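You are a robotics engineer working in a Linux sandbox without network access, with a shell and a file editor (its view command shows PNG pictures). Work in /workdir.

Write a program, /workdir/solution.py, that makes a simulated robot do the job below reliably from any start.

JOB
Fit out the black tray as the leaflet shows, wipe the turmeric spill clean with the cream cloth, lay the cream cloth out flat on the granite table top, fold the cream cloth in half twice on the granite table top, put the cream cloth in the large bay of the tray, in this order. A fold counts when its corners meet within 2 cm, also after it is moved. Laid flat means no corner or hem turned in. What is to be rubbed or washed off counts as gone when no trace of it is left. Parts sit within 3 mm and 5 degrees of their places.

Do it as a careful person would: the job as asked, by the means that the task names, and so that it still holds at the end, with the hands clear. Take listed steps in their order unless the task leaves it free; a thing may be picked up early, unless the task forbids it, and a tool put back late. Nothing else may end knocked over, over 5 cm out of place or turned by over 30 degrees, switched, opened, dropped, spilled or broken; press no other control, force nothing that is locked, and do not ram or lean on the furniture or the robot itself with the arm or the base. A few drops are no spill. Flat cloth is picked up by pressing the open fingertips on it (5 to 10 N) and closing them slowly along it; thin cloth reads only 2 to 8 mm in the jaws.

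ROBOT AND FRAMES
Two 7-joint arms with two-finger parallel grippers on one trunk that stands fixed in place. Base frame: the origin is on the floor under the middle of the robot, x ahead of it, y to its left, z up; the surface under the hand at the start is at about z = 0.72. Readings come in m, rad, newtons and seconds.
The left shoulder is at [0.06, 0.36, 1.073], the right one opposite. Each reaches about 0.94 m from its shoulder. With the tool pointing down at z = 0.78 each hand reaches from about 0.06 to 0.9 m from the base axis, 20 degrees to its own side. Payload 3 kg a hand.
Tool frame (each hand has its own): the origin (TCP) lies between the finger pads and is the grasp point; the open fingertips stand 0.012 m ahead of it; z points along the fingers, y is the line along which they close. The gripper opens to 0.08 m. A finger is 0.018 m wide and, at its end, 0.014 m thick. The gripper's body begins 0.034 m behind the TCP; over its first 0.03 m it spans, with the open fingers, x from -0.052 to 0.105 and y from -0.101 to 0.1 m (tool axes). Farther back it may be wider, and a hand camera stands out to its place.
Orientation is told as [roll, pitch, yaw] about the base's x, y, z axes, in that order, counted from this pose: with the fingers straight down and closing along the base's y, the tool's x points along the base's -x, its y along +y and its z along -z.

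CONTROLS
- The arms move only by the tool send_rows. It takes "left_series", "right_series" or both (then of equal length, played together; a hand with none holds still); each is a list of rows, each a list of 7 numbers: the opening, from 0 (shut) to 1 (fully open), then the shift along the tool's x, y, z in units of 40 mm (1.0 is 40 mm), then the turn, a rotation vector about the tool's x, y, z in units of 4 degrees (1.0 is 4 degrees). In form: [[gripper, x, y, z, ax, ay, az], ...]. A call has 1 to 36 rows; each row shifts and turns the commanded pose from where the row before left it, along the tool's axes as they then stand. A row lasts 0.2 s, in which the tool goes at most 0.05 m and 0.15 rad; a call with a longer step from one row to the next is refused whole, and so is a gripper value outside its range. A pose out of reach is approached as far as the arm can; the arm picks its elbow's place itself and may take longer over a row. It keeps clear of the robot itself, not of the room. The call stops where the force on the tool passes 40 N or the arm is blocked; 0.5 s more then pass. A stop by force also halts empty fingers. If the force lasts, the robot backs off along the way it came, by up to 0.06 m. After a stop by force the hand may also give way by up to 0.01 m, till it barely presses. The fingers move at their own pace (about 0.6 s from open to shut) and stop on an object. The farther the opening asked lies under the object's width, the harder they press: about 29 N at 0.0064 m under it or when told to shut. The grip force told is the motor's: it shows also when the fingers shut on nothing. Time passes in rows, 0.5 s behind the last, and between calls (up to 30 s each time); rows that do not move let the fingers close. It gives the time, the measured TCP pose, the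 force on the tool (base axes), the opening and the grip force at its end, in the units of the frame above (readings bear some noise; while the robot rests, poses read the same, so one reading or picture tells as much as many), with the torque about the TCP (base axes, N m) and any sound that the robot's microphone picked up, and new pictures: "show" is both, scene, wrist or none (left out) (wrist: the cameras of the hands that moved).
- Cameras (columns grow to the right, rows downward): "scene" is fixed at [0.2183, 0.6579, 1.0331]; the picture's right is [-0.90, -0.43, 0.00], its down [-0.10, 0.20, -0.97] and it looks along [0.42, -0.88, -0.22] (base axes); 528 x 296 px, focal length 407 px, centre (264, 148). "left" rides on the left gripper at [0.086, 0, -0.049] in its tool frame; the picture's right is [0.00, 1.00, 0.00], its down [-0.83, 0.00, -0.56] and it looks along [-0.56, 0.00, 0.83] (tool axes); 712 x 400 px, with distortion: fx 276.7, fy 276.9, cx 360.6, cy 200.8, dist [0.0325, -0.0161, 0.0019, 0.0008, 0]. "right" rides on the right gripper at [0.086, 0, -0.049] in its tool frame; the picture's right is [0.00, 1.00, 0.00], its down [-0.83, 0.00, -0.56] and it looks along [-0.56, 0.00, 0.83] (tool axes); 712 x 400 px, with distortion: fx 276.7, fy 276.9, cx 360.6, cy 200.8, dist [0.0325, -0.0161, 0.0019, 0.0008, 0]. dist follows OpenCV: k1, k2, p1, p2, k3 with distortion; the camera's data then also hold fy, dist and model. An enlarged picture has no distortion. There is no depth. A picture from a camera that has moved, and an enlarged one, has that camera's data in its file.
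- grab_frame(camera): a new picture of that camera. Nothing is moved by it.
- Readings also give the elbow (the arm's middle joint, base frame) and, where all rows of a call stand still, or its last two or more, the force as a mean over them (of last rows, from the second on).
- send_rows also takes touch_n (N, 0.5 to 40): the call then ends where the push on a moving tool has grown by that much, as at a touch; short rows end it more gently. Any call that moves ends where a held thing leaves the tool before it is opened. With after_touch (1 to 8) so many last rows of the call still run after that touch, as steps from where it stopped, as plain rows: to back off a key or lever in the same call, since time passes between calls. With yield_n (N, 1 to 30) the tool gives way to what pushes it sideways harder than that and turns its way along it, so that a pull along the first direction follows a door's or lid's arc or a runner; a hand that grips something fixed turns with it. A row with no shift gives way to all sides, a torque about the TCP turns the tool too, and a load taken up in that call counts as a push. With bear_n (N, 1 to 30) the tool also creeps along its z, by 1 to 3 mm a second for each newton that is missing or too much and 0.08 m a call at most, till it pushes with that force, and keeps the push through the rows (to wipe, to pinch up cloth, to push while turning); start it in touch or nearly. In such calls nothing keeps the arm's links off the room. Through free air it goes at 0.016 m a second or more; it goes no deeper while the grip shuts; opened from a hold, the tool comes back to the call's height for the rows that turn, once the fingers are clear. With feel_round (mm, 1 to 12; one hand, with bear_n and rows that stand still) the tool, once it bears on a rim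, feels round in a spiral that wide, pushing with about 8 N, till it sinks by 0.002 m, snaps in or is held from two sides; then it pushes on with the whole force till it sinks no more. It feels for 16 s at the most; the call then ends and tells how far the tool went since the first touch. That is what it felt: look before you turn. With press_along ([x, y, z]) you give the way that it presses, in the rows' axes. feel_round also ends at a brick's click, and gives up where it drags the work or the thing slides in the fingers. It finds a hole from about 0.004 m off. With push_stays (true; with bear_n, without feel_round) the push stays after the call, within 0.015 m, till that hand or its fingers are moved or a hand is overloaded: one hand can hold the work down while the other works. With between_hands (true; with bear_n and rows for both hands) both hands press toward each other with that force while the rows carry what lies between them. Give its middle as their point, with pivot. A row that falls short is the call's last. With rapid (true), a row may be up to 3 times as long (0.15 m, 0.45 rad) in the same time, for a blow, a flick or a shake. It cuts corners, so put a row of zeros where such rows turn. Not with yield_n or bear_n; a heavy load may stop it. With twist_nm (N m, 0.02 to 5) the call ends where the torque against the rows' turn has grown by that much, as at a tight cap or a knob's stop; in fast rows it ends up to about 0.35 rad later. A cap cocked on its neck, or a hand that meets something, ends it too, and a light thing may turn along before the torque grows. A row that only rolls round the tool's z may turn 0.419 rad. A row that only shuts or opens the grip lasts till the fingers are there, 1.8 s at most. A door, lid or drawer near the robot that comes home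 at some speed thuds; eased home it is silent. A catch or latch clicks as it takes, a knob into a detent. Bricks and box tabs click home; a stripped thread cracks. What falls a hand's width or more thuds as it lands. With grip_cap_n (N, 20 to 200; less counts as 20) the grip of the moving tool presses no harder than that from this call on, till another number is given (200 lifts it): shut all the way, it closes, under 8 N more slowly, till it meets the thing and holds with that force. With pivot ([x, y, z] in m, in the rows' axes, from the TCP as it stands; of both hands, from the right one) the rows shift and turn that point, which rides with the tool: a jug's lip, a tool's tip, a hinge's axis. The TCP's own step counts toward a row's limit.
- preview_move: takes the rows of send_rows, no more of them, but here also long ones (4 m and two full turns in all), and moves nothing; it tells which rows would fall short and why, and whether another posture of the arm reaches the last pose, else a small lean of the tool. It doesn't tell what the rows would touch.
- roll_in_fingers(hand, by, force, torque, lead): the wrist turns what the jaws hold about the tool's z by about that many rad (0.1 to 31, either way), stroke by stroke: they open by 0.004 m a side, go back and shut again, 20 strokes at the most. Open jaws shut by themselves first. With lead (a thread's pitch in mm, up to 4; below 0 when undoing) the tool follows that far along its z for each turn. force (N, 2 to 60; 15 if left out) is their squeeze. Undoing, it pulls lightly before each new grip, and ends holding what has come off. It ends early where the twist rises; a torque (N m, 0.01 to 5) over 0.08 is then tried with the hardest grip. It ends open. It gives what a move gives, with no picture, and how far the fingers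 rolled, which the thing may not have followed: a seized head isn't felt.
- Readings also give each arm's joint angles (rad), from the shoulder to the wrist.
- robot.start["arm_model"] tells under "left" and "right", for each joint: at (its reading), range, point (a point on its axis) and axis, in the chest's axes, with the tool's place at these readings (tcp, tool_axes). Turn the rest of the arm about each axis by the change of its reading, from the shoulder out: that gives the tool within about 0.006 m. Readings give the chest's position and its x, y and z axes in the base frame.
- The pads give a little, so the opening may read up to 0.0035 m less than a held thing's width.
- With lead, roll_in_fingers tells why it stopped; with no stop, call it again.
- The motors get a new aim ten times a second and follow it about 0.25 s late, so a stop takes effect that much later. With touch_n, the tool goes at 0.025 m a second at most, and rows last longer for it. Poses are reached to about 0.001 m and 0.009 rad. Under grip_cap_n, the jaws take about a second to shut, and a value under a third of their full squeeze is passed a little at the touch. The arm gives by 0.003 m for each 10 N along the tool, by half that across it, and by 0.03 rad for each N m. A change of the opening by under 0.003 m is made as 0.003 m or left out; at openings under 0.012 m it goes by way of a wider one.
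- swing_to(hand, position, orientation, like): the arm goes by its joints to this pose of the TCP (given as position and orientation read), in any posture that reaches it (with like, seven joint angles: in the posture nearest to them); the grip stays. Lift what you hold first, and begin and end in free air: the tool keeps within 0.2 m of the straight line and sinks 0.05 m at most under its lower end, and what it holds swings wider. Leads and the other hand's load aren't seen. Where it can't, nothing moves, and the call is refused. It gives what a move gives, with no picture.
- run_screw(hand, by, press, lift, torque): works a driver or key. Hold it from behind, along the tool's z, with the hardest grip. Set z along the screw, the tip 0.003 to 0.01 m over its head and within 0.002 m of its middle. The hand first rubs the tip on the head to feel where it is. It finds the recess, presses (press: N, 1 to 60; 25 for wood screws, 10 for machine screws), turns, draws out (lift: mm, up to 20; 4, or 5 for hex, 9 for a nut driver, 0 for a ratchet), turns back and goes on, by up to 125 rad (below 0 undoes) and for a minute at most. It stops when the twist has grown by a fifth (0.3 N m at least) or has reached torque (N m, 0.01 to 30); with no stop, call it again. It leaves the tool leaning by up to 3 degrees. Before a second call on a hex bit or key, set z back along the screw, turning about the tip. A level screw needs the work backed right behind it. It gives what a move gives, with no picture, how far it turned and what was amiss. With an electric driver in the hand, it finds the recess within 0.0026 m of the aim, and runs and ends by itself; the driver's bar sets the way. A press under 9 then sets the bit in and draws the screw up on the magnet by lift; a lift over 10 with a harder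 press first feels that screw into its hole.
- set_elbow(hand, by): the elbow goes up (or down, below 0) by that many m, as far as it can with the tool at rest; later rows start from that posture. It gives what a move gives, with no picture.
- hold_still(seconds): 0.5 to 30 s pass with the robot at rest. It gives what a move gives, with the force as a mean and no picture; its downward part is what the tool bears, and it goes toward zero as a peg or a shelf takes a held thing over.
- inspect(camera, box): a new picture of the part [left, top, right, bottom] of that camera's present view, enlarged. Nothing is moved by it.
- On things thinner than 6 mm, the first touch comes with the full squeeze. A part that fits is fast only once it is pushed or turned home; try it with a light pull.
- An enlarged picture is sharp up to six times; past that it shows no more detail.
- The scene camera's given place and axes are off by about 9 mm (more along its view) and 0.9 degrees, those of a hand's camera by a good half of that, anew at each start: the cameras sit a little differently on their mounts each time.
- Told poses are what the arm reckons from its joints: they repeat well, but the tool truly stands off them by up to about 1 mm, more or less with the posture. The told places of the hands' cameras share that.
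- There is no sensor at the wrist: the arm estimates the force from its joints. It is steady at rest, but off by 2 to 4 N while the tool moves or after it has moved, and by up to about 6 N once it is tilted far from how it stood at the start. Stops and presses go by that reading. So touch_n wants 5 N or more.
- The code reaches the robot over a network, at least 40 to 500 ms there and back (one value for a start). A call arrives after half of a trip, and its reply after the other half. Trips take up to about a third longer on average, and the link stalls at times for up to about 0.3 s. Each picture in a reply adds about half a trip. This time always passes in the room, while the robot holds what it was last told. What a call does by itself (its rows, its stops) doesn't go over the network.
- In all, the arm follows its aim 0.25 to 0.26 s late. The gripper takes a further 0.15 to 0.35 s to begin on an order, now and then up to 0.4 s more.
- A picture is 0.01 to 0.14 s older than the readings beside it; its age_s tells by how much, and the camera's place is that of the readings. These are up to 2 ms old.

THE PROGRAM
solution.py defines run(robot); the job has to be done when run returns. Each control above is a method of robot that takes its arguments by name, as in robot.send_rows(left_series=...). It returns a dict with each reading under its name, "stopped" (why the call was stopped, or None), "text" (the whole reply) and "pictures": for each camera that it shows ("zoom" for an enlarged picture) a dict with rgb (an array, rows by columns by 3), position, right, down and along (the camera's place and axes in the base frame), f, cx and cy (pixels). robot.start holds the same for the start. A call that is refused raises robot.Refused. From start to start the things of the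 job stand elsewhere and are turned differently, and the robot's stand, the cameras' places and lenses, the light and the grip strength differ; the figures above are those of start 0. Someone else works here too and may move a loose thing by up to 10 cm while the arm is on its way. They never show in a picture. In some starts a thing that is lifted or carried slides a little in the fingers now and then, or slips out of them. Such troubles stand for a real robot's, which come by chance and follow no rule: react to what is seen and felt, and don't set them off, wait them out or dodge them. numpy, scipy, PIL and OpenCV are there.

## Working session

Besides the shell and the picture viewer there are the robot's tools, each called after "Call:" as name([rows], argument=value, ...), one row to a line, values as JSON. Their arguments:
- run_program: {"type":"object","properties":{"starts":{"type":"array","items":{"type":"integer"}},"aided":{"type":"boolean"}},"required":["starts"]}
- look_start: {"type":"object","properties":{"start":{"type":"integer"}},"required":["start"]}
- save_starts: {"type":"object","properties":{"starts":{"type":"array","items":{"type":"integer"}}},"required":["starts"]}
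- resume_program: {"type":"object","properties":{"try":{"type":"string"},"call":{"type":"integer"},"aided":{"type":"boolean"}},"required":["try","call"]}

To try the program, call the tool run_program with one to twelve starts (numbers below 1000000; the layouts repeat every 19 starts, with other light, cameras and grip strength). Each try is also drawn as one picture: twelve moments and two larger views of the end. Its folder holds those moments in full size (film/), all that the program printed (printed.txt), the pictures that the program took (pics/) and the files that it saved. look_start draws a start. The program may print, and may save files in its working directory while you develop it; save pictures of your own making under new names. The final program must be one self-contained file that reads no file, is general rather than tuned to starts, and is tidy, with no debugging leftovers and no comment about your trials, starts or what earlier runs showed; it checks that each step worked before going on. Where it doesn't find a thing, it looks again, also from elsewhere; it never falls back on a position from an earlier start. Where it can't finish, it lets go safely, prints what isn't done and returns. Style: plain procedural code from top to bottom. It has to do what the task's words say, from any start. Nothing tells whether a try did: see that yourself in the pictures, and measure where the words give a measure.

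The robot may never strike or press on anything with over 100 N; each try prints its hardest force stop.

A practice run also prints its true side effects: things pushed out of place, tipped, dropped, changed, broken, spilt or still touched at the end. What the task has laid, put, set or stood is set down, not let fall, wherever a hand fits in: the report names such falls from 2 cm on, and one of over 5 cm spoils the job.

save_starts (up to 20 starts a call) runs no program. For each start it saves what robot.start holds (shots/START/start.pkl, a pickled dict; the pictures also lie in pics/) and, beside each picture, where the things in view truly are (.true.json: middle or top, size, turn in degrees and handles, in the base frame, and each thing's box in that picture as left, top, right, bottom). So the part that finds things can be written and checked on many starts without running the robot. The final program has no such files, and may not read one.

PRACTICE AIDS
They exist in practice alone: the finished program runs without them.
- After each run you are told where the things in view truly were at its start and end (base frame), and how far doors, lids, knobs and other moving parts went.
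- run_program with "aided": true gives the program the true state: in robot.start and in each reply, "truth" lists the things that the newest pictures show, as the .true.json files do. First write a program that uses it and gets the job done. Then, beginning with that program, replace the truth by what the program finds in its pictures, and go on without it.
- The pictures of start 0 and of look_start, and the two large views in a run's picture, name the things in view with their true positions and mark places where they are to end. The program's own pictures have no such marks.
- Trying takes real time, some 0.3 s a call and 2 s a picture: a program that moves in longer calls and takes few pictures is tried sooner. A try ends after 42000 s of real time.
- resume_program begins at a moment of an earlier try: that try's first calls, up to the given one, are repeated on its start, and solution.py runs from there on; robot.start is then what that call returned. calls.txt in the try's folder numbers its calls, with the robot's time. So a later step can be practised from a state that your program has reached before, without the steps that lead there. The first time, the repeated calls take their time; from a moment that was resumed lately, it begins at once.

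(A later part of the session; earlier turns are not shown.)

```bash
cd /workdir && wc -l src/*.py && cat src/10_base.py
```

```text
  376 src/10_base.py
  366 src/20_find.py
  438 src/30_parts.py
  203 src/40_see.py
  287 src/50_cloth.py
  280 src/60_fold.py
   23 src/90_run.py
 1973 total
"""Fit out the tray, wipe up the spill, then spread, fold and stow the cloth."""

import contextlib
import itertools
import re

import cv2
import numpy as np
from scipy import ndimage
from scipy.optimize import least_squares
from scipy.spatial.transform import Rotation

HANDS = ("left", "right")
SIDE = {"left": 1.0, "right": -1.0}
OTHER = {"left": "right", "right": "left"}
TABLE = 0.72                # height of the table top
TIP = 0.012                 # fingertips ahead of the TCP
JAW = 0.08                  # full opening
TRAVEL = TABLE + 0.16       # TCP height that clears everything but the leaflet
HOVER = TABLE + 0.075       # TCP height that clears the cloth
UP = np.array([0.0, 0.0, 1.0])

state = {}                  # the robot, its last reading and what has been seen so far


# ---------------------------------------------------------------- geometry

def unit(vector):
    vector = np.asarray(vector, float)
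    return vector / max(np.linalg.norm(vector), 1e-9)


def heading(vector):
    return float(np.arctan2(vector[1], vector[0]))


def direction(angle):
    return np.array([np.cos(angle), np.sin(angle)])


def left_of(vector):
    return np.array([-vector[1], vector[0]])


def wrap(angle, period=2 * np.pi):
    return (angle + period / 2) % period - period / 2


def at(xy, z):
    return np.array([xy[0], xy[1], z], float)


def spin(yaw):
    return Rotation.from_euler("z", yaw).as_matrix()


def tool(yaw=0.0, lean=0.0):
    """Tool axes: fingers down, leant so that the camera rises, then turned by yaw."""
    return spin(yaw) @ Rotation.from_euler("y", lean).as_matrix() @ np.diag([-1.0, 1.0, -1.0])


def tipped(axes, way, angle):
    """Tool axes with the wrist tipped over toward a direction on the table."""
    return Rotation.from_rotvec(angle * at(left_of(way), 0)).as_matrix() @ axes


def tips_at(point, axes):
    """The pose that brings the middle of the fingertips to a point."""
    return point - TIP * axes[:, 2], axes


def tool_yaw(axes):
    return heading(axes[:, 1]) - np.pi / 2


def shoulder(hand):
    return np.array([0.06, 0.36 * SIDE[hand], 1.073])


def wrist_twist(hand, position, yaw):
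    """How far the last joint stands from the middle of its range."""
    return wrap(yaw - heading(at(position, 0) - shoulder(hand)) + SIDE[hand] * np.pi / 4)


def reachable(hand, position, axes):
    to_flange = position - 0.207 * axes[:, 2] - shoulder(hand)
    along = to_flange @ axes[:, 2]
    across = np.linalg.norm(to_flange - along * axes[:, 2])
    stretch = np.hypot(along, across - 0.088)
    return 0.2 < stretch < 0.705 and abs(wrist_twist(hand, position, tool_yaw(axes))) < 2.55


def easy_yaw(hand, position, yaw):
    """Of a yaw and its opposite, the one that is easier on the wrist."""
    return min((yaw, yaw + np.pi), key=lambda y: abs(wrist_twist(hand, position, y)))


# ---------------------------------------------------------------- motion

def pose(hand):
    reading = state["reading"]
    turn = Rotation.from_euler("xyz", reading[hand + "_orientation"]).as_matrix()
    return np.array(reading[hand + "_position"], float), turn @ tool()


def opening(hand):
    return state["reading"][hand + "_grip_width"]


def holds_cloth(hand):
    return 0.001 < opening(hand) < 0.016


def make_rows(hand, track):
    position, axes = pose(hand)
    rows = []
    for point in track:
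        if len(point) > 2:
            state["grip"][hand] = point[2]
        shift = axes.T @ (point[0] - position) / 0.04
        turn = np.degrees(Rotation.from_matrix(axes.T @ point[1]).as_rotvec()) / 4
        grip = float(np.clip(state["grip"][hand] / JAW, 0, 1))
        rows.append([grip] + shift.tolist() + turn.tolist())
        position, axes = point[:2]
    return rows


def play(tracks, **options):
    """Take each hand through its list of (position, axes[, opening]), one pose a row."""
    while all(tracks.values()):
        series = {hand + "_series": make_rows(hand, track[:36]) for hand, track in tracks.items()}
        reading = state["reading"] = state["robot"].send_rows(**series, **options)
        done = 36
        if slip := re.search(r"row (\d+).*held thing left", reading["stopped"] or ""):
            # A pleat that only settles in the jaws stops the call too; then the rest is played.
            state["reading"] = state["robot"].hold_still(seconds=0.5)
            if not all(holds_cloth(hand) for hand in tracks if state["grip"][hand] == 0):
                return False
            done = min(reversed(range(int(slip[1]))), key=lambda row: sum(
                np.linalg.norm(track[row][0] - pose(hand)[0]) for hand, track in tracks.items()))
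        elif reading["stopped"] or "out of reach" in reading["text"]:
            return False
        tracks = {hand: track[done:] for hand, track in tracks.items()}
    return True


def between(hand, start, goal, shares):
    """Poses on the straight way between two poses; the wrist turns within its range."""
    yaws = [tool_yaw(axes) for _, axes in (start, goal)]
    bearings = [heading(position - shoulder(hand)) for position, _ in (start, goal)]
    turn = (wrist_twist(hand, goal[0], yaws[1]) + bearings[1]
            - wrist_twist(hand, start[0], yaws[0]) - bearings[0])
    tilt = Rotation.from_matrix((spin(turn) @ start[1]).T @ goal[1]).as_rotvec()
    poses = [(start[0] + share * (goal[0] - start[0]),
              spin(share * turn) @ start[1] @ Rotation.from_rotvec(share * tilt).as_matrix())
             for share in shares]
    return poses, abs(turn) + np.linalg.norm(tilt)


def follow(paths, speed=0.2, settle=0, **options):
    """Take the hands together through equally many waypoints (position, axes)."""
    tracks = {hand: [pose(hand)] for hand in paths}
    for goals in zip(*paths.values()):
        count = 1
        for hand, goal in zip(paths, goals):
            start = tracks[hand][-1]
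            count = max(count, np.linalg.norm(goal[0] - start[0]) / (0.2 * speed),
                        between(hand, start, goal, [])[1] / 0.14)
        count = int(np.ceil(count))
        for hand, goal in zip(paths, goals):
            shares = np.arange(1, count + 1) / count
            tracks[hand] += between(hand, tracks[hand][-1], goal, shares)[0]
    return play({hand: track[1:] + track[-1:] * settle for hand, track in tracks.items()},
                **options)


def move(hand, position, axes=None, speed=0.2, **options):
    axes = pose(hand)[1] if axes is None else axes
    return follow({hand: [(np.asarray(position, float), axes)]}, speed, **options)


def rise(hand, height, speed=0.2):
    position = pose(hand)[0]
    if position[2] < height - 0.005:
        move(hand, at(position, height), speed=speed)


def set_jaws(hands, width, rows=3, **options):
    """Change the opening evenly over some rows, with the hands at rest."""
    tracks = {}
    for hand in hands:
        widths = np.linspace(opening(hand), width, rows + 1)[1:].tolist() + [width] * 2
        tracks[hand] = [(*pose(hand), w) for w in widths]
    return play(tracks, **options)


# ---------------------------------------------------------------- cameras

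def make_view(picture, mount, grey):
    """A picture with its corrected camera; colours are scaled so that the granite reads 1."""
    axes = np.array([picture["right"], picture["down"], picture["along"]], float).T
    matrix = np.array([[picture["f"], 0, picture["cx"]],
                       [0, picture.get("fy", picture["f"]), picture["cy"]], [0, 0, 1.0]])
    return {"rgb": (picture["rgb"] / grey).astype(np.float32),
            "position": np.array(picture["position"], float) + axes @ mount[:3],
            "axes": axes @ Rotation.from_rotvec(mount[3:6]).as_matrix(),
            "matrix": matrix, "dist": np.array(picture.get("dist", np.zeros(5)), float)}


def hand_view(hand, picture):
    view = make_view(picture, state["mount"][hand], state["grey"][hand])
    position, axes = pose(OTHER[hand])
    body = position + box_corners((-0.055, -0.105, -0.2), (0.11, 0.105, -0.03)) @ axes.T
    view["clear"] = ~(finger_shade(view, "left") | finger_shade(view, "right")
                      | silhouette(view, body))
    return view


def look(hand):
    return hand_view(hand, state["robot"].grab_frame(camera=hand)["pictures"][hand])


def project(view, points):
    local = (np.asarray(points) - view["position"]) @ view["axes"]
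    depth = np.maximum(local[..., 2], 1e-3)
    x, y = local[..., 0] / depth, local[..., 1] / depth
    square = np.minimum(x * x + y * y, 3.0)
    k1, k2, p1, p2 = view["dist"][:4]
    radial = 1 + k1 * square + k2 * square ** 2
    u, v = np.clip(x, -2, 2), np.clip(y, -2, 2)
    x = x * radial + 2 * p1 * u * v + p2 * (square + 2 * u * u)
    y = y * radial + p1 * (square + 2 * v * v) + 2 * p2 * u * v
    matrix = view["matrix"]
    return np.stack([x * matrix[0, 0] + matrix[0, 2], y * matrix[1, 1] + matrix[1, 2]], -1)


def cast(view, pixels, z):
    """Where the rays through some pixels meet the level z."""
    pixels = np.asarray(pixels, float).reshape(-1, 1, 2)
    flat = cv2.undistortPoints(pixels, view["matrix"], view["dist"]).reshape(-1, 2)
    rays = np.c_[flat, np.ones(len(flat))] @ view["axes"].T
    reach = (z - view["position"][2]) / np.minimum(rays[:, 2], -1e-3)
    return view["position"] + rays * reach[:, None]


def make_grid(centre, half, step):
    """A map of part of the table: rows run along x, columns along y."""
    half = np.ones(2) * half
    return {"origin": np.asarray(centre[:2], float) - half, "step": step,
            "shape": tuple(np.round(2 * half / step).astype(int) + 1)}


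def to_world(grid, cells):
    return grid["origin"] + np.asarray(cells, float) * grid["step"]


def to_cells(grid, points):
    return (np.asarray(points, float)[..., :2] - grid["origin"]) / grid["step"]


def grid_points(grid):
    return to_world(grid, np.moveaxis(np.indices(grid["shape"]), 0, -1))


def sample(view, points):
    """The colours at an array of world points, and which of these points are in sight."""
    pixels = project(view, points).astype(np.float32)
    clear = view.get("clear", np.ones(view["rgb"].shape[:2], bool)).astype(np.float32)
    seen = cv2.remap(clear, pixels, None, cv2.INTER_LINEAR) > 0.99
    return cv2.remap(view["rgb"], pixels, None, cv2.INTER_LINEAR), seen


def top_view(view, grid, z=TABLE):
    return sample(view, np.dstack([grid_points(grid), np.full(grid["shape"], z)]))


def box_corners(low, high):
    return np.array([[x, y, z] for x in (low[0], high[0]) for y in (low[1], high[1])
                     for z in (low[2], high[2])])


def silhouette(view, corners):
    """The pixels covered by the convex body with these corners."""
    mask = np.zeros(view["rgb"].shape[:2], np.uint8)
    edges = np.linspace(corners[:, None], corners[None], 12).reshape(-1, 3)
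    ahead = edges[(edges - view["position"]) @ view["axes"][:, 2] > 0.02]
    if len(ahead):
        pixels = np.clip(project(view, ahead), -20000, 20000).astype(np.int32)
        cv2.fillConvexPoly(mask, cv2.convexHull(pixels), 1)
    return mask > 0


def finger_shade(view, hand):
    """The pixels that a hand's own fingers cover."""
    position, axes = pose(hand)
    inner = opening(hand) / 2
    finger = np.vstack([box_corners((-0.011, inner - 0.001, -0.012), (0.011, inner + 0.017, 0.013)),
                        box_corners((-0.012, inner, -0.032), (0.012, inner + 0.028, -0.022))])
    return np.logical_or(*[silhouette(view, position + (finger * [1, side, 1]) @ axes.T)
                           for side in (1, -1)])


def blobs(mask, least=1):
    """The connected patches of a mask with at least so many pixels, largest first."""
    labels, _ = ndimage.label(mask, np.ones((3, 3)))
    sizes = np.bincount(labels.ravel())[1:]
    return [labels == i + 1 for i in np.argsort(-sizes)[:12] if sizes[i] >= least]


def morph(mask, operation, radius):
    disc = cv2.getStructuringElement(cv2.MORPH_ELLIPSE, (2 * radius + 1, 2 * radius + 1))
    return cv2.morphologyEx(mask.astype(np.uint8), operation, disc) > 0


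def blur(image, sigma):
    return cv2.GaussianBlur(image.astype(np.float32), (0, 0), sigma)


def match_speckle(views, grid):
    """Pixel pairs that show the same speck of granite in two views."""
    maps = []
    for view in views:
        rgb, seen = top_view(view, grid)
        grey = rgb.mean(2) / np.median(rgb[seen])
        maps.append((blur(grey, 1) - blur(grey, 5), seen))
    half, slack = 18, 24
    reach = half + slack
    pairs = []
    for row in range(reach, grid["shape"][0] - reach, 24):
        for column in range(reach, grid["shape"][1] - reach, 24):
            patch = np.s_[row - half:row + half + 1, column - half:column + half + 1]
            around = np.s_[row - reach:row + reach + 1, column - reach:column + reach + 1]
            if not all(seen[patch].all() for _, seen in maps) or maps[0][0][patch].std() > 0.09:
                continue
            score = cv2.matchTemplate(maps[1][0][around], maps[0][0][patch], cv2.TM_CCOEFF_NORMED)
            i, j = np.unravel_index(score.argmax(), score.shape)
            if score[i, j] < 0.5 or min(i, j) == 0 or max(i, j) == 2 * slack:
                continue
            fine = [0.5 * (a - c) / (a - 2 * b + c - 1e-9)
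                    for a, b, c in (score[i - 1:i + 2, j], score[i, j - 1:j + 2])]
            cells = [(row, column), (row + i - slack + fine[0], column + j - slack + fine[1])]
            pairs.append([project(view, at(to_world(grid, cell), TABLE))
                          for view, cell in zip(views, cells)])
    return np.array(pairs).reshape(-1, 2, 2)


def fit_mount(pictures, centre):
    """The shift and turn of a camera on its mount, and the granite's colour in it."""
    grid = make_grid(centre, 0.3, 0.001)
    views = [make_view(picture, np.zeros(6), 1.0) for picture in pictures]
    matches = {(a, b): match_speckle((views[a], views[b]), grid)
               for b in range(len(views)) for a in range(b)}
    matches = {key: pairs for key, pairs in matches.items() if len(pairs)}
    if sum(len(pairs) for pairs in matches.values()) < 40:
        raise RuntimeError("the hand cameras show too little of the table to be calibrated")
    # Unknown are the mount, the table's height and the arm's own small error in each view.
    spread = np.array([0.005] * 3 + [0.007] * 3 + [0.001]
                      + ([0.0005] * 3 + [0.0015] * 3) * len(pictures))

    def misfit(guess):
        trial = [make_view({**picture, "rgb": np.zeros(3)}, guess[:6] + error, 1.0)
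                 for picture, error in zip(pictures, guess[7:].reshape(-1, 6))]
        z = TABLE + guess[6]
        gaps = [(cast(trial[a], pairs[:, 0], z) - cast(trial[b], pairs[:, 1], z))[:, :2].ravel()
                for (a, b), pairs in matches.items()]
        return np.r_[weights * np.concatenate(gaps) / 0.0007, guess / spread], np.concatenate(gaps)

    guess, weights = np.zeros(len(spread)), 0.05
    for tolerance in (0.004, 0.002, 0.001, 0.0005, 0.0005):
        guess = least_squares(lambda g: misfit(g)[0], guess, x_scale=spread, max_nfev=4).x
        weights = 1 / (1 + (misfit(guess)[1] / tolerance) ** 2)
    guess[:3] -= guess[6] * views[0]["axes"][2]
    rgb, seen = top_view(views[0], make_grid((0.55, 0.0), (0.15, 0.45), 0.003))
    colours = rgb[seen]
    level = colours.sum(1) / np.median(colours.sum(1))
    return guess[:6], np.median(colours[abs(level - 1) < 0.25], axis=0)
```

```bash
cd /workdir && cat src/30_parts.py
```

```text
# ---------------------------------------------------------------- looking round

def rest_pose(hand):
    return np.array([0.38, 0.02 + 0.46 * SIDE[hand], TABLE + 0.27]), tool()


def park(*hands):
    away = [hand for hand in hands if np.linalg.norm(pose(hand)[0] - rest_pose(hand)[0]) > 0.02]
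    for hand in away:
        rise(hand, TRAVEL)
    if away:
        follow({hand: [rest_pose(hand)] for hand in away})


def unwind():
    """Swing an arm whose shoulder or forearm has wound itself up back into its first posture."""
    robot = state["robot"]
    for hand in HANDS:
        joints = state["reading"][hand + "_joint angles"]
        if abs(joints[2]) > 1.7 or abs(joints[4]) > 2.4:
            park(hand)
            with contextlib.suppress(robot.Refused):
                state["reading"] = robot.swing_to(
                    hand=hand, position=rest_pose(hand)[0].tolist(), orientation=[0.0, 0.0, 0.0],
                    like=robot.start[hand + "_joint angles"])


def travel(goals):
    """Lift the hands off the cloth, take some of them to new poses and park the other."""
    low = {hand: [(at(pose(hand)[0], HOVER), pose(hand)[1])]
           for hand in HANDS if pose(hand)[0][2] < HOVER - 0.01}
    if low:
        follow(low, speed=0.12)
    goals = {hand: goals.get(hand, rest_pose(hand)) for hand in HANDS}
    return follow({hand: [goal] for hand, goal in goals.items()}, speed=0.24, settle=1)


def look_from(hand, position, axes):
    """Bring a hand's camera somewhere, keeping high on the way, and take a picture."""
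    rise(hand, min(position[2], TRAVEL))
    move(hand, position, axes, settle=1)
    return look(hand)


def survey(spot=None):
    """Views of a spot and then of the whole table, taken for as long as more are asked for."""
    stations = [("right", 0.46, -0.2, 0.32, 0, -0.15), ("left", 0.46, 0.2, 0.32, 0, -0.15),
                ("right", 0.5, -0.05, 0.32, 0, 0.4), ("right", 0.6, -0.35, 0.32, 0, 0.2),
                ("left", 0.55, 0.3, 0.32, 0, 0.4)]
    if spot is not None:
        hand, x = "left" if spot[1] > 0 else "right", min(spot[0], state["leaflet"][0][0] - 0.06)
        stations[:0] = [(hand, x, spot[1], 0.13, -SIDE[hand] * yaw, 0.2)
                        for yaw in (1.6, 2.8, 0, -1.3)]
    for hand, x, y, height, yaw, lean in stations:
        park(OTHER[hand])
        yield look_from(hand, (x, y, TABLE + height), tool(yaw, lean))


def calibrate():
    """Learn how each hand camera sits from views of the granite, and find the leaflet."""
    stations = (((0.60, 0.20, 0.28), 0.0, 0.45), ((0.58, 0.36, 0.18), 1.5, 0.0),
                ((0.42, 0.19, 0.18), 2.7, 0.0), ((0.36, 0.36, 0.18), 0.5, 0.0),
                ((0.46, 0.20, 0.32), 0.0, -0.15))
    pictures = {hand: [] for hand in HANDS}
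    for (x, y, height), inward, lean in stations:
        follow({hand: [(np.array([x, y * SIDE[hand], TABLE + height]),
                        tool(-inward * SIDE[hand], lean))] for hand in HANDS},
               settle=2, show="wrist")
        for hand in HANDS:
            pictures[hand].insert(0, state["reading"]["pictures"][hand])
    views = []
    for hand in HANDS:
        state["mount"][hand], state["grey"][hand] = fit_mount(pictures[hand], (0.5, 0.22 * SIDE[hand]))
        log("mount", state["mount"][hand], state["grey"][hand])
        views.append(hand_view(hand, pictures[hand][0]))
    more = survey()
    while (leaflet := find_leaflet(views)) is None:
        views.append(next(more, None))
        if views[-1] is None:
            raise RuntimeError("the leaflet was not found")
    state["leaflet"] = leaflet
    log("leaflet", leaflet[0])
    for view in views:
        note_things(view)
    note_cloth(views)


def spot_part(view, name):
    """The frame of a loose part, on whatever it stands."""
    fallen = name in state["fallen"]
    for level in TABLE + np.array([PARTS["scourer"]["seat"][2], LARGE_BAY[2], 0]):
        frame = find_part(view, name, level, 0.0011 if fallen else 0.004)
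        if frame and level_under(frame[0]) > level - 0.001:
            return frame
    return find_fallen(view, name) if fallen else None


def note_things(view):
    """Remember where a view shows the parts that are still loose, and an unknown tray."""
    state["tray"] = state["tray"] or find_tray(view)
    for name in set(PARTS) - state["seated"]:
        state["parts"][name] = spot_part(view, name) or state["parts"].get(name)


def locate_tray(close=True):
    """Measure the tray, from close above its small bay or from high above all of it, after a
    search if it is not there. What was known is kept if it agrees. Gives the view."""
    lookout, lean, play = ((0.135, 0.005, 0.12), 0.0, 0.002) if close else ((0, 0, 0.24), 0.3, 0.005)
    views = survey()
    park("left")
    while True:
        tray = state["tray"]
        if tray is not None:
            over = placed(tray, lookout)
            yaw = easy_yaw("right", over, heading(tray[1][:, 0]))
            view = look_from("right", over, tool(yaw, lean))
            rim = fit_rim(view, tray)
            if rim is not None:
                finer = (refine_tray(view, rim), tray_by_rack(view, rim)) if close else ()
                state["tray"] = next(frame for frame in (*finer, tray, rim) if frame and
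                                     abs(placed(frame, PINS) - placed(rim, PINS)).max() < play)
                return view
            state["tray"] = None
        view = next(views, None)
        if view is None:
            raise RuntimeError("the tray was not found")
        note_things(view)


def locate_part(name):
    """Where a part was last seen; it is searched for if that is not known."""
    views = survey(state["fallen"].get(name))
    while state["parts"].get(name) is None:
        view = next(views, None)
        if view is None:
            raise RuntimeError(f"the {name} was not found")
        note_things(view)
    return state["parts"][name]


# ---------------------------------------------------------------- fitting out the tray

RELAY_AREA = make_grid((0.5, 0.0), (0.22, 0.25), 0.004)


def hand_outline(width):
    """Points on the outside of a hand with its jaws so far apart, in tool axes."""
    fingers = [(x, side * (width / 2 + y), z) for x in (-0.009, 0, 0.009) for side in (1, -1)
               for y, z in ((0, TIP), (0.007, TIP), (0.014, TIP), (0.016, -0.01), (0.027, -0.028))]
    body = [(x, y, -0.035) for x in (-0.03, 0.03) for y in np.linspace(-0.101, 0.101, 9)]
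    camera = [(0.105, y, -0.035) for y in (-0.025, 0.025)]
    return np.array(fingers + body + camera)


def like_turns(name, frame):
    """The axes of a frame, turned in all ways that leave the part looking the same."""
    step = np.pi / 12 if name == "tub" else np.pi
    return [frame[1] @ spin(turn) for turn in np.arange(0, 2 * np.pi, step)]


def is_aslant(frame):
    return frame[1][2, 2] < 0.999


def gap_round(name, points):
    """How far each point lies from all that stands round a part."""
    return np.min([leaflet_gap(points), wall_gap(points)]
                  + [box_gap(frame, PARTS[other]["size"], points)
                     for other, frame in state["parts"].items() if other != name and frame], axis=0)


def plan_grasp(name, frame):
    """The plainest grasp that is in reach and clear of the part's neighbours, if there is one."""
    size, depth = PARTS[name]["size"], PARTS[name]["depth"]
    slants = np.array([(0.25, 0), (0.5, 0), (0, 0.15), (0, min(0.3, 10 * size[2]))]
                      + ([(0.95, 0), (1.2, 0)] if frame[1][2, 2] < 0.75 else []))
    best, least = None, np.inf
    for (lean, roll), hand, turned in itertools.product([(0, 0), *slants, *-slants], HANDS,
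                                                        like_turns(name, frame)):
        axes = turned @ tool(0, lean) @ Rotation.from_euler("x", roll).as_matrix()
        direct = hand == "right" and lean == roll == 0
        sunk = depth if direct else min(0.014 + 0.02 * abs(roll), size[2] - 0.045 * abs(roll))
        position = placed(frame, (size[2] + TIP - sunk - 0.014 * (abs(lean) > 0.5)) * UP)
        way_up = unit(UP - turned[2, 1] * turned[:, 1])
        if axes[2, 2] > -0.75 or not all(reachable(hand, position + lift, axes)
                                         for lift in (0, 0.07 * way_up, -0.06 * axes[:, 2])):
            continue
        gap = np.inf
        for width in (size[1] + 0.008, size[1] + 0.018):
            gap = min(gap, gap_round(name, placed((position, axes), hand_outline(width))).min())
            cost = (2 * (not direct) + 2 * abs(lean) + 8 * abs(roll) - 10 * width - 5 * way_up[2]
                    + 0.2 * abs(wrist_twist(hand, position, tool_yaw(axes)))
                    + 2000 * max(0, 0.004 - gap))
            if gap > 0.0015 and cost < least:
                least, best = cost, {"hand": hand, "position": position, "axes": axes, "lean": lean,
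                                     "way_up": way_up, "width": width, "direct": direct}
    return best


def draw_clear(name, frame):
    """Press the fingertips on a part that is hemmed in, and draw it a little toward the open."""
    half = np.array(PARTS[name]["size"]) / 2
    top = placed(frame, half * UP) + (half[2] + TIP) * UP
    area = grid_points(make_grid((0, 0), half[:2] + 0.025, 0.004)).reshape(-1, 2)
    area = placed((at(top, TABLE + 0.015), spin(heading(frame[1][:, 0]))), np.insert(area, 2, 0, axis=1))
    step = min(circle(0.04, count=16), key=lambda way: np.mean(gap_round(name, area + way) < 0)
               + 0.1 * np.linalg.norm((top + way)[:2] - (0.55, -0.15)))
    hand = "right" if reachable("right", top, tool()) else "left"
    log("draw clear", name, top, step)
    park(OTHER[hand])
    state["grip"][hand] = 0.0
    rise(hand, TRAVEL)
    follow({hand: [(at(top, TRAVEL), tool()), (top + 0.025 * UP, tool())]}, settle=1)
    move(hand, top + 0.002 * UP, speed=0.025, touch_n=6)
    play({hand: [pose(hand)] * 6}, bear_n=5)
    move(hand, pose(hand)[0] + step, speed=0.04, bear_n=5)
    move(hand, pose(hand)[0] + 0.03 * UP, speed=0.06)
    state["grip"][hand], state["parts"][name] = JAW, None


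def pick_part(name):
    """Take hold of a part. Gives the grasp, or None where the part was not as expected."""
    frame, bare = locate_part(name), None
    for _ in range(4):
        grasp = plan_grasp(name, frame)
        if grasp is None:
            draw_clear(name, frame)
            return None
        hand = grasp["hand"]
        if bare is None and not grasp["direct"]:
            bare = map_bare_granite()
        log("grasp", name, hand, grasp["direct"], grasp["position"], np.array([grasp[k] for k in ("width", "lean")]), grasp["axes"][:, 2], round(tool_yaw(grasp["axes"]), 2))
        park(OTHER[hand])
        state["grip"][hand] = JAW
        over = grasp["position"] - 0.06 * grasp["axes"][:, 2]
        if np.linalg.norm(pose(hand)[0] - over) > 0.05:
            rise(hand, TRAVEL)
            move(hand, at(over, TRAVEL), grasp["axes"])
        view = look_from(hand, over, grasp["axes"])
        state["parts"][name] = None
        note_things(view)
        before = frame
        if name != "tub" or not is_aslant(before):      # a tipped tub is judged better from above
            frame = state["parts"][name]
        if frame is None:
            return None
        turn = max((turned @ before[1].T for turned in like_turns(name, frame)), key=np.trace)
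        if np.linalg.norm(frame[0] - before[0]) < 0.012 and Rotation.from_matrix(turn).magnitude() < 0.15:
            break
    else:
        return None
    position, axes = frame[0] + turn @ (grasp["position"] - before[0]), turn @ grasp["axes"]
    state["grip"][hand] = grasp["width"]
    move(hand, position + 0.028 * turn @ grasp["way_up"], axes, speed=0.06, settle=1)
    move(hand, position, axes, speed=0.03, touch_n=10)
    landed = pose(hand)[0][2] < position[2] + 0.004
    if landed:
        set_jaws([hand], 0.0, rows=1, grip_cap_n=25)
        state["reading"] = state["robot"].hold_still(seconds=0.5)
    state["parts"][name] = None
    if not (landed and holds_part(hand, name)):
        let_go(hand, grasp["width"])
        state["grip"][hand] = JAW
        return None
    state["fallen"].pop(name, None)
    # A tub that lay on its side is turned up only so far that it drops onto its base when let go.
    (position, axes), lean = pose(hand), np.clip(grasp["lean"], -0.5, 0.6)
    foot = tool(0, grasp["lean"]) @ (within((position, axes), frame[0]) * [1, 0, 1])
    if is_aslant(frame):
        follow({hand: [(position + 0.015 * grasp["way_up"], axes),
                       (position + 0.035 * UP, tool(tool_yaw(axes), lean))]}, speed=0.06)
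    return {**grasp, "bare": bare, "held": (foot @ tool(0, lean), tool(0, lean).T)}


def holds_part(hand, name):
    return -0.014 < opening(hand) - PARTS[name]["size"][1] < 0.005


def let_go(hand, width=JAW):
    set_jaws([hand], width, rows=1)
    move(hand, pose(hand)[0] + 0.03 * UP, speed=0.06)


def set_down(hand):
    """Lower what a hand holds till it touches, wherever that is, and release it."""
    position, axes = pose(hand)
    move(hand, at(position, TABLE + TIP + 0.01), tool(tool_yaw(axes)), speed=0.025, touch_n=7)
    let_go(hand, opening(hand) + 0.02)


def measure_hold(hand, name, held, view):
    """How a part sits in the fingers now, as a frame in tool axes; None if it is not there."""
    hand_frame = pose(hand)
    frame = placed(hand_frame, held[0]), hand_frame[1] @ held[1]
    near = silhouette(view, placed(frame, standing_box(PARTS[name]["size"])))
    patches = [patch for patch in patches_of(view, coloured(view["rgb"], name)) if near[patch].mean() > 0.5]
    if not patches or not holds_part(hand, name):
        return None
    # Of the tub only the soap shows, which tells its depth in the fingers and little else.
    freedom = ((2e-4, 2e-4, 0.004, 1e-3, 1e-3, 1e-4) if name == "tub"
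               else (0.006, 0.0005, 0.004, 0.005, 0.08, 0.01))
    for _ in range(2):
        frame, error, cut = fit_outline(view, np.any(patches, axis=0), part_model(name, view, frame),
                                        frame, freedom)
    now = within(hand_frame, frame[0]), hand_frame[1].T @ frame[1]
    log("hold", name, held[0], now[0], Rotation.from_matrix(held[1].T @ now[1]).as_rotvec(), error, cut)
    return now if error < 0.0015 else held


def hand_pose_for(frame, held):
    """The pose of the hand that brings a held part to a frame."""
    axes = frame[1] @ held[1].T
    return frame[0] - axes @ held[0], axes


def carry(hand, name, held, goal):
    """Carry a part low over the table and round the leaflet, to just above a frame."""
    position, axes = pose(hand)
    start = placed((position, axes), held[0])
    lane = min(start[0], goal[0][0], state["leaflet"][0][0] - 0.11, state["tray"][0][0] + 0.01)
    route = np.array([start, (lane, start[1], 0), (lane, goal[0][1], 0), goal[0]])
    height = TABLE + 0.044
    tub = state["parts"].get("tub")
    if name != "tub":
        way = np.concatenate([np.linspace(a, b, 20) for a, b in zip(route, route[1:])])
        if tub is None or np.linalg.norm((way - tub[0])[:, :2], axis=1).min() < 0.095:
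            height = TABLE + 0.06
    turns = [axes @ held[1]] * 2 + [goal[1]] * 2
    poses = [hand_pose_for((at(point, height), turn), held) for point, turn in zip(route, turns)]
    move(hand, *poses[0], speed=0.08)
    return holds_part(hand, name) and follow({hand: poses[1:]}, speed=0.15, settle=1)


def lower_part(hand, held, goal, clearance):
    """Lower a held part onto a frame till it touches; gives the height at which it stands."""
    position, axes = hand_pose_for(goal, held)
    for _ in range(2):
        move(hand, position + clearance * UP, axes, speed=0.08, settle=2)
    move(hand, position - 0.002 * UP, axes, speed=0.01, touch_n=7)
    return pose(hand)[0][2] - position[2]


def free_spot(bare):
    """A frame on bare granite where both hands reach well."""
    points = np.dstack([grid_points(RELAY_AREA), np.full(RELAY_AREA["shape"], TABLE)])
    for name, frame in state["parts"].items():
        if frame is not None:
            bare = bare & (box_gap(frame, PARTS[name]["size"], points) > 0.005)
    space = ndimage.distance_transform_edt(np.pad(bare, 1))[1:-1, 1:-1] * RELAY_AREA["step"]
    cost = np.linalg.norm(points[..., :2] - (0.55, 0.0), axis=2) + 10 * np.maximum(0, 0.085 - space)
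    return frame_on_table(points.reshape(-1, 3)[cost.argmin()], 0.0)


def map_bare_granite():
    park("left")
    rgb, seen = top_view(look_from("right", (0.36, 0.0, TABLE + 0.32), tool(0, 0.1)), RELAY_AREA)
    _, saturation, value = hsv_of(rgb)
    return seen & ~morph((saturation > 0.1) | (value < 0.6), cv2.MORPH_OPEN, 1)


def part_is_seated(name, view, slack=0.0):
    seat = seat_of(name)
    frame = find_part(view, name, seat[0][2])
    if frame is None:
        return False
    turn = 0 if name == "tub" else wrap(heading(frame[1][:, 0]) - heading(seat[1][:, 0]), np.pi)
    log("seated", name, frame[0] - seat[0], np.degrees(turn))
    return (np.linalg.norm(frame[0] - seat[0]) < PARTS[name]["play"] + slack
            and abs(turn) < np.radians(3.5) + 10 * slack)


def seat_part(name, held):
    """Bring the part in the right hand to its seat and let go of it there."""
    tray_checked = False
    for _ in range(3):
        seat = seat_of(name)
        if abs(wrist_twist("right", seat[0], heading(seat[1][:, 0]))) > np.pi / 2:
            seat = seat[0], seat[1] @ spin(np.pi)
        arrived = carry("right", name, held, seat)
        view = look("right")
        held = measure_hold("right", name, held, view)
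        if held is None:
            let_go("right")
            return False
        if arrived and (tray_checked or tray_in_place(view)):
            break
        if arrived:
            locate_tray()
            tray_checked = True
    else:
        set_down("right")
        return False
    standing = lower_part("right", held, seat, 0.006 if name == "scourer" else 0.016)
    log("standing", standing)
    if standing > 0.004 and name != "scourer":
        standing -= pose("right")[0][2]
        play({"right": [pose("right")] * 4}, bear_n=15, feel_round=4)
        standing += pose("right")[0][2]
    # The fingers have no room to open between the walls of the small bay.
    move("right", np.maximum(pose("right")[0], (-1, -1, TABLE + 0.025 + TIP)), speed=0.02)
    let_go("right", PARTS[name]["size"][1] + (0.003 if name == "rack" else 0.008))
    state["grip"]["right"] = JAW
    view = look_from("right", placed(seat, (PARTS[name]["size"][2] + 0.07) * UP),
                     tool(tool_yaw(pose("right")[1])))
    locate_tray(close=name != "scourer")    # from close by, the scourer hides the rim
    return standing < 0.005 and part_is_seated(name, view)


def relay_part(name, grasp):
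    """Set a part down where the right hand can take it squarely."""
    hand, spot = grasp["hand"], free_spot(grasp["bare"])
    arrived = carry(hand, name, grasp["held"], spot)
    if arrived:
        lower_part(hand, grasp["held"], spot, 0.012)
        state["parts"][name] = spot
    let_go(hand)
    return arrived


def fit_part(name):
    for _ in range(8):
        unwind()
        grasp = pick_part(name)
        if grasp and grasp["direct"] and seat_part(name, grasp["held"]):
            state["seated"].add(name)
            state["parts"][name] = seat_of(name)
            return
        if grasp is None or grasp["direct"] or not relay_part(name, grasp):
            state["fallen"][name] = min((pose(hand)[0] for hand in HANDS), key=lambda point: point[2])
    raise RuntimeError(f"the {name} would not sit in its place")


def fit_out_tray():
    locate_tray()
    for name in PARTS:
        fit_part(name)
```

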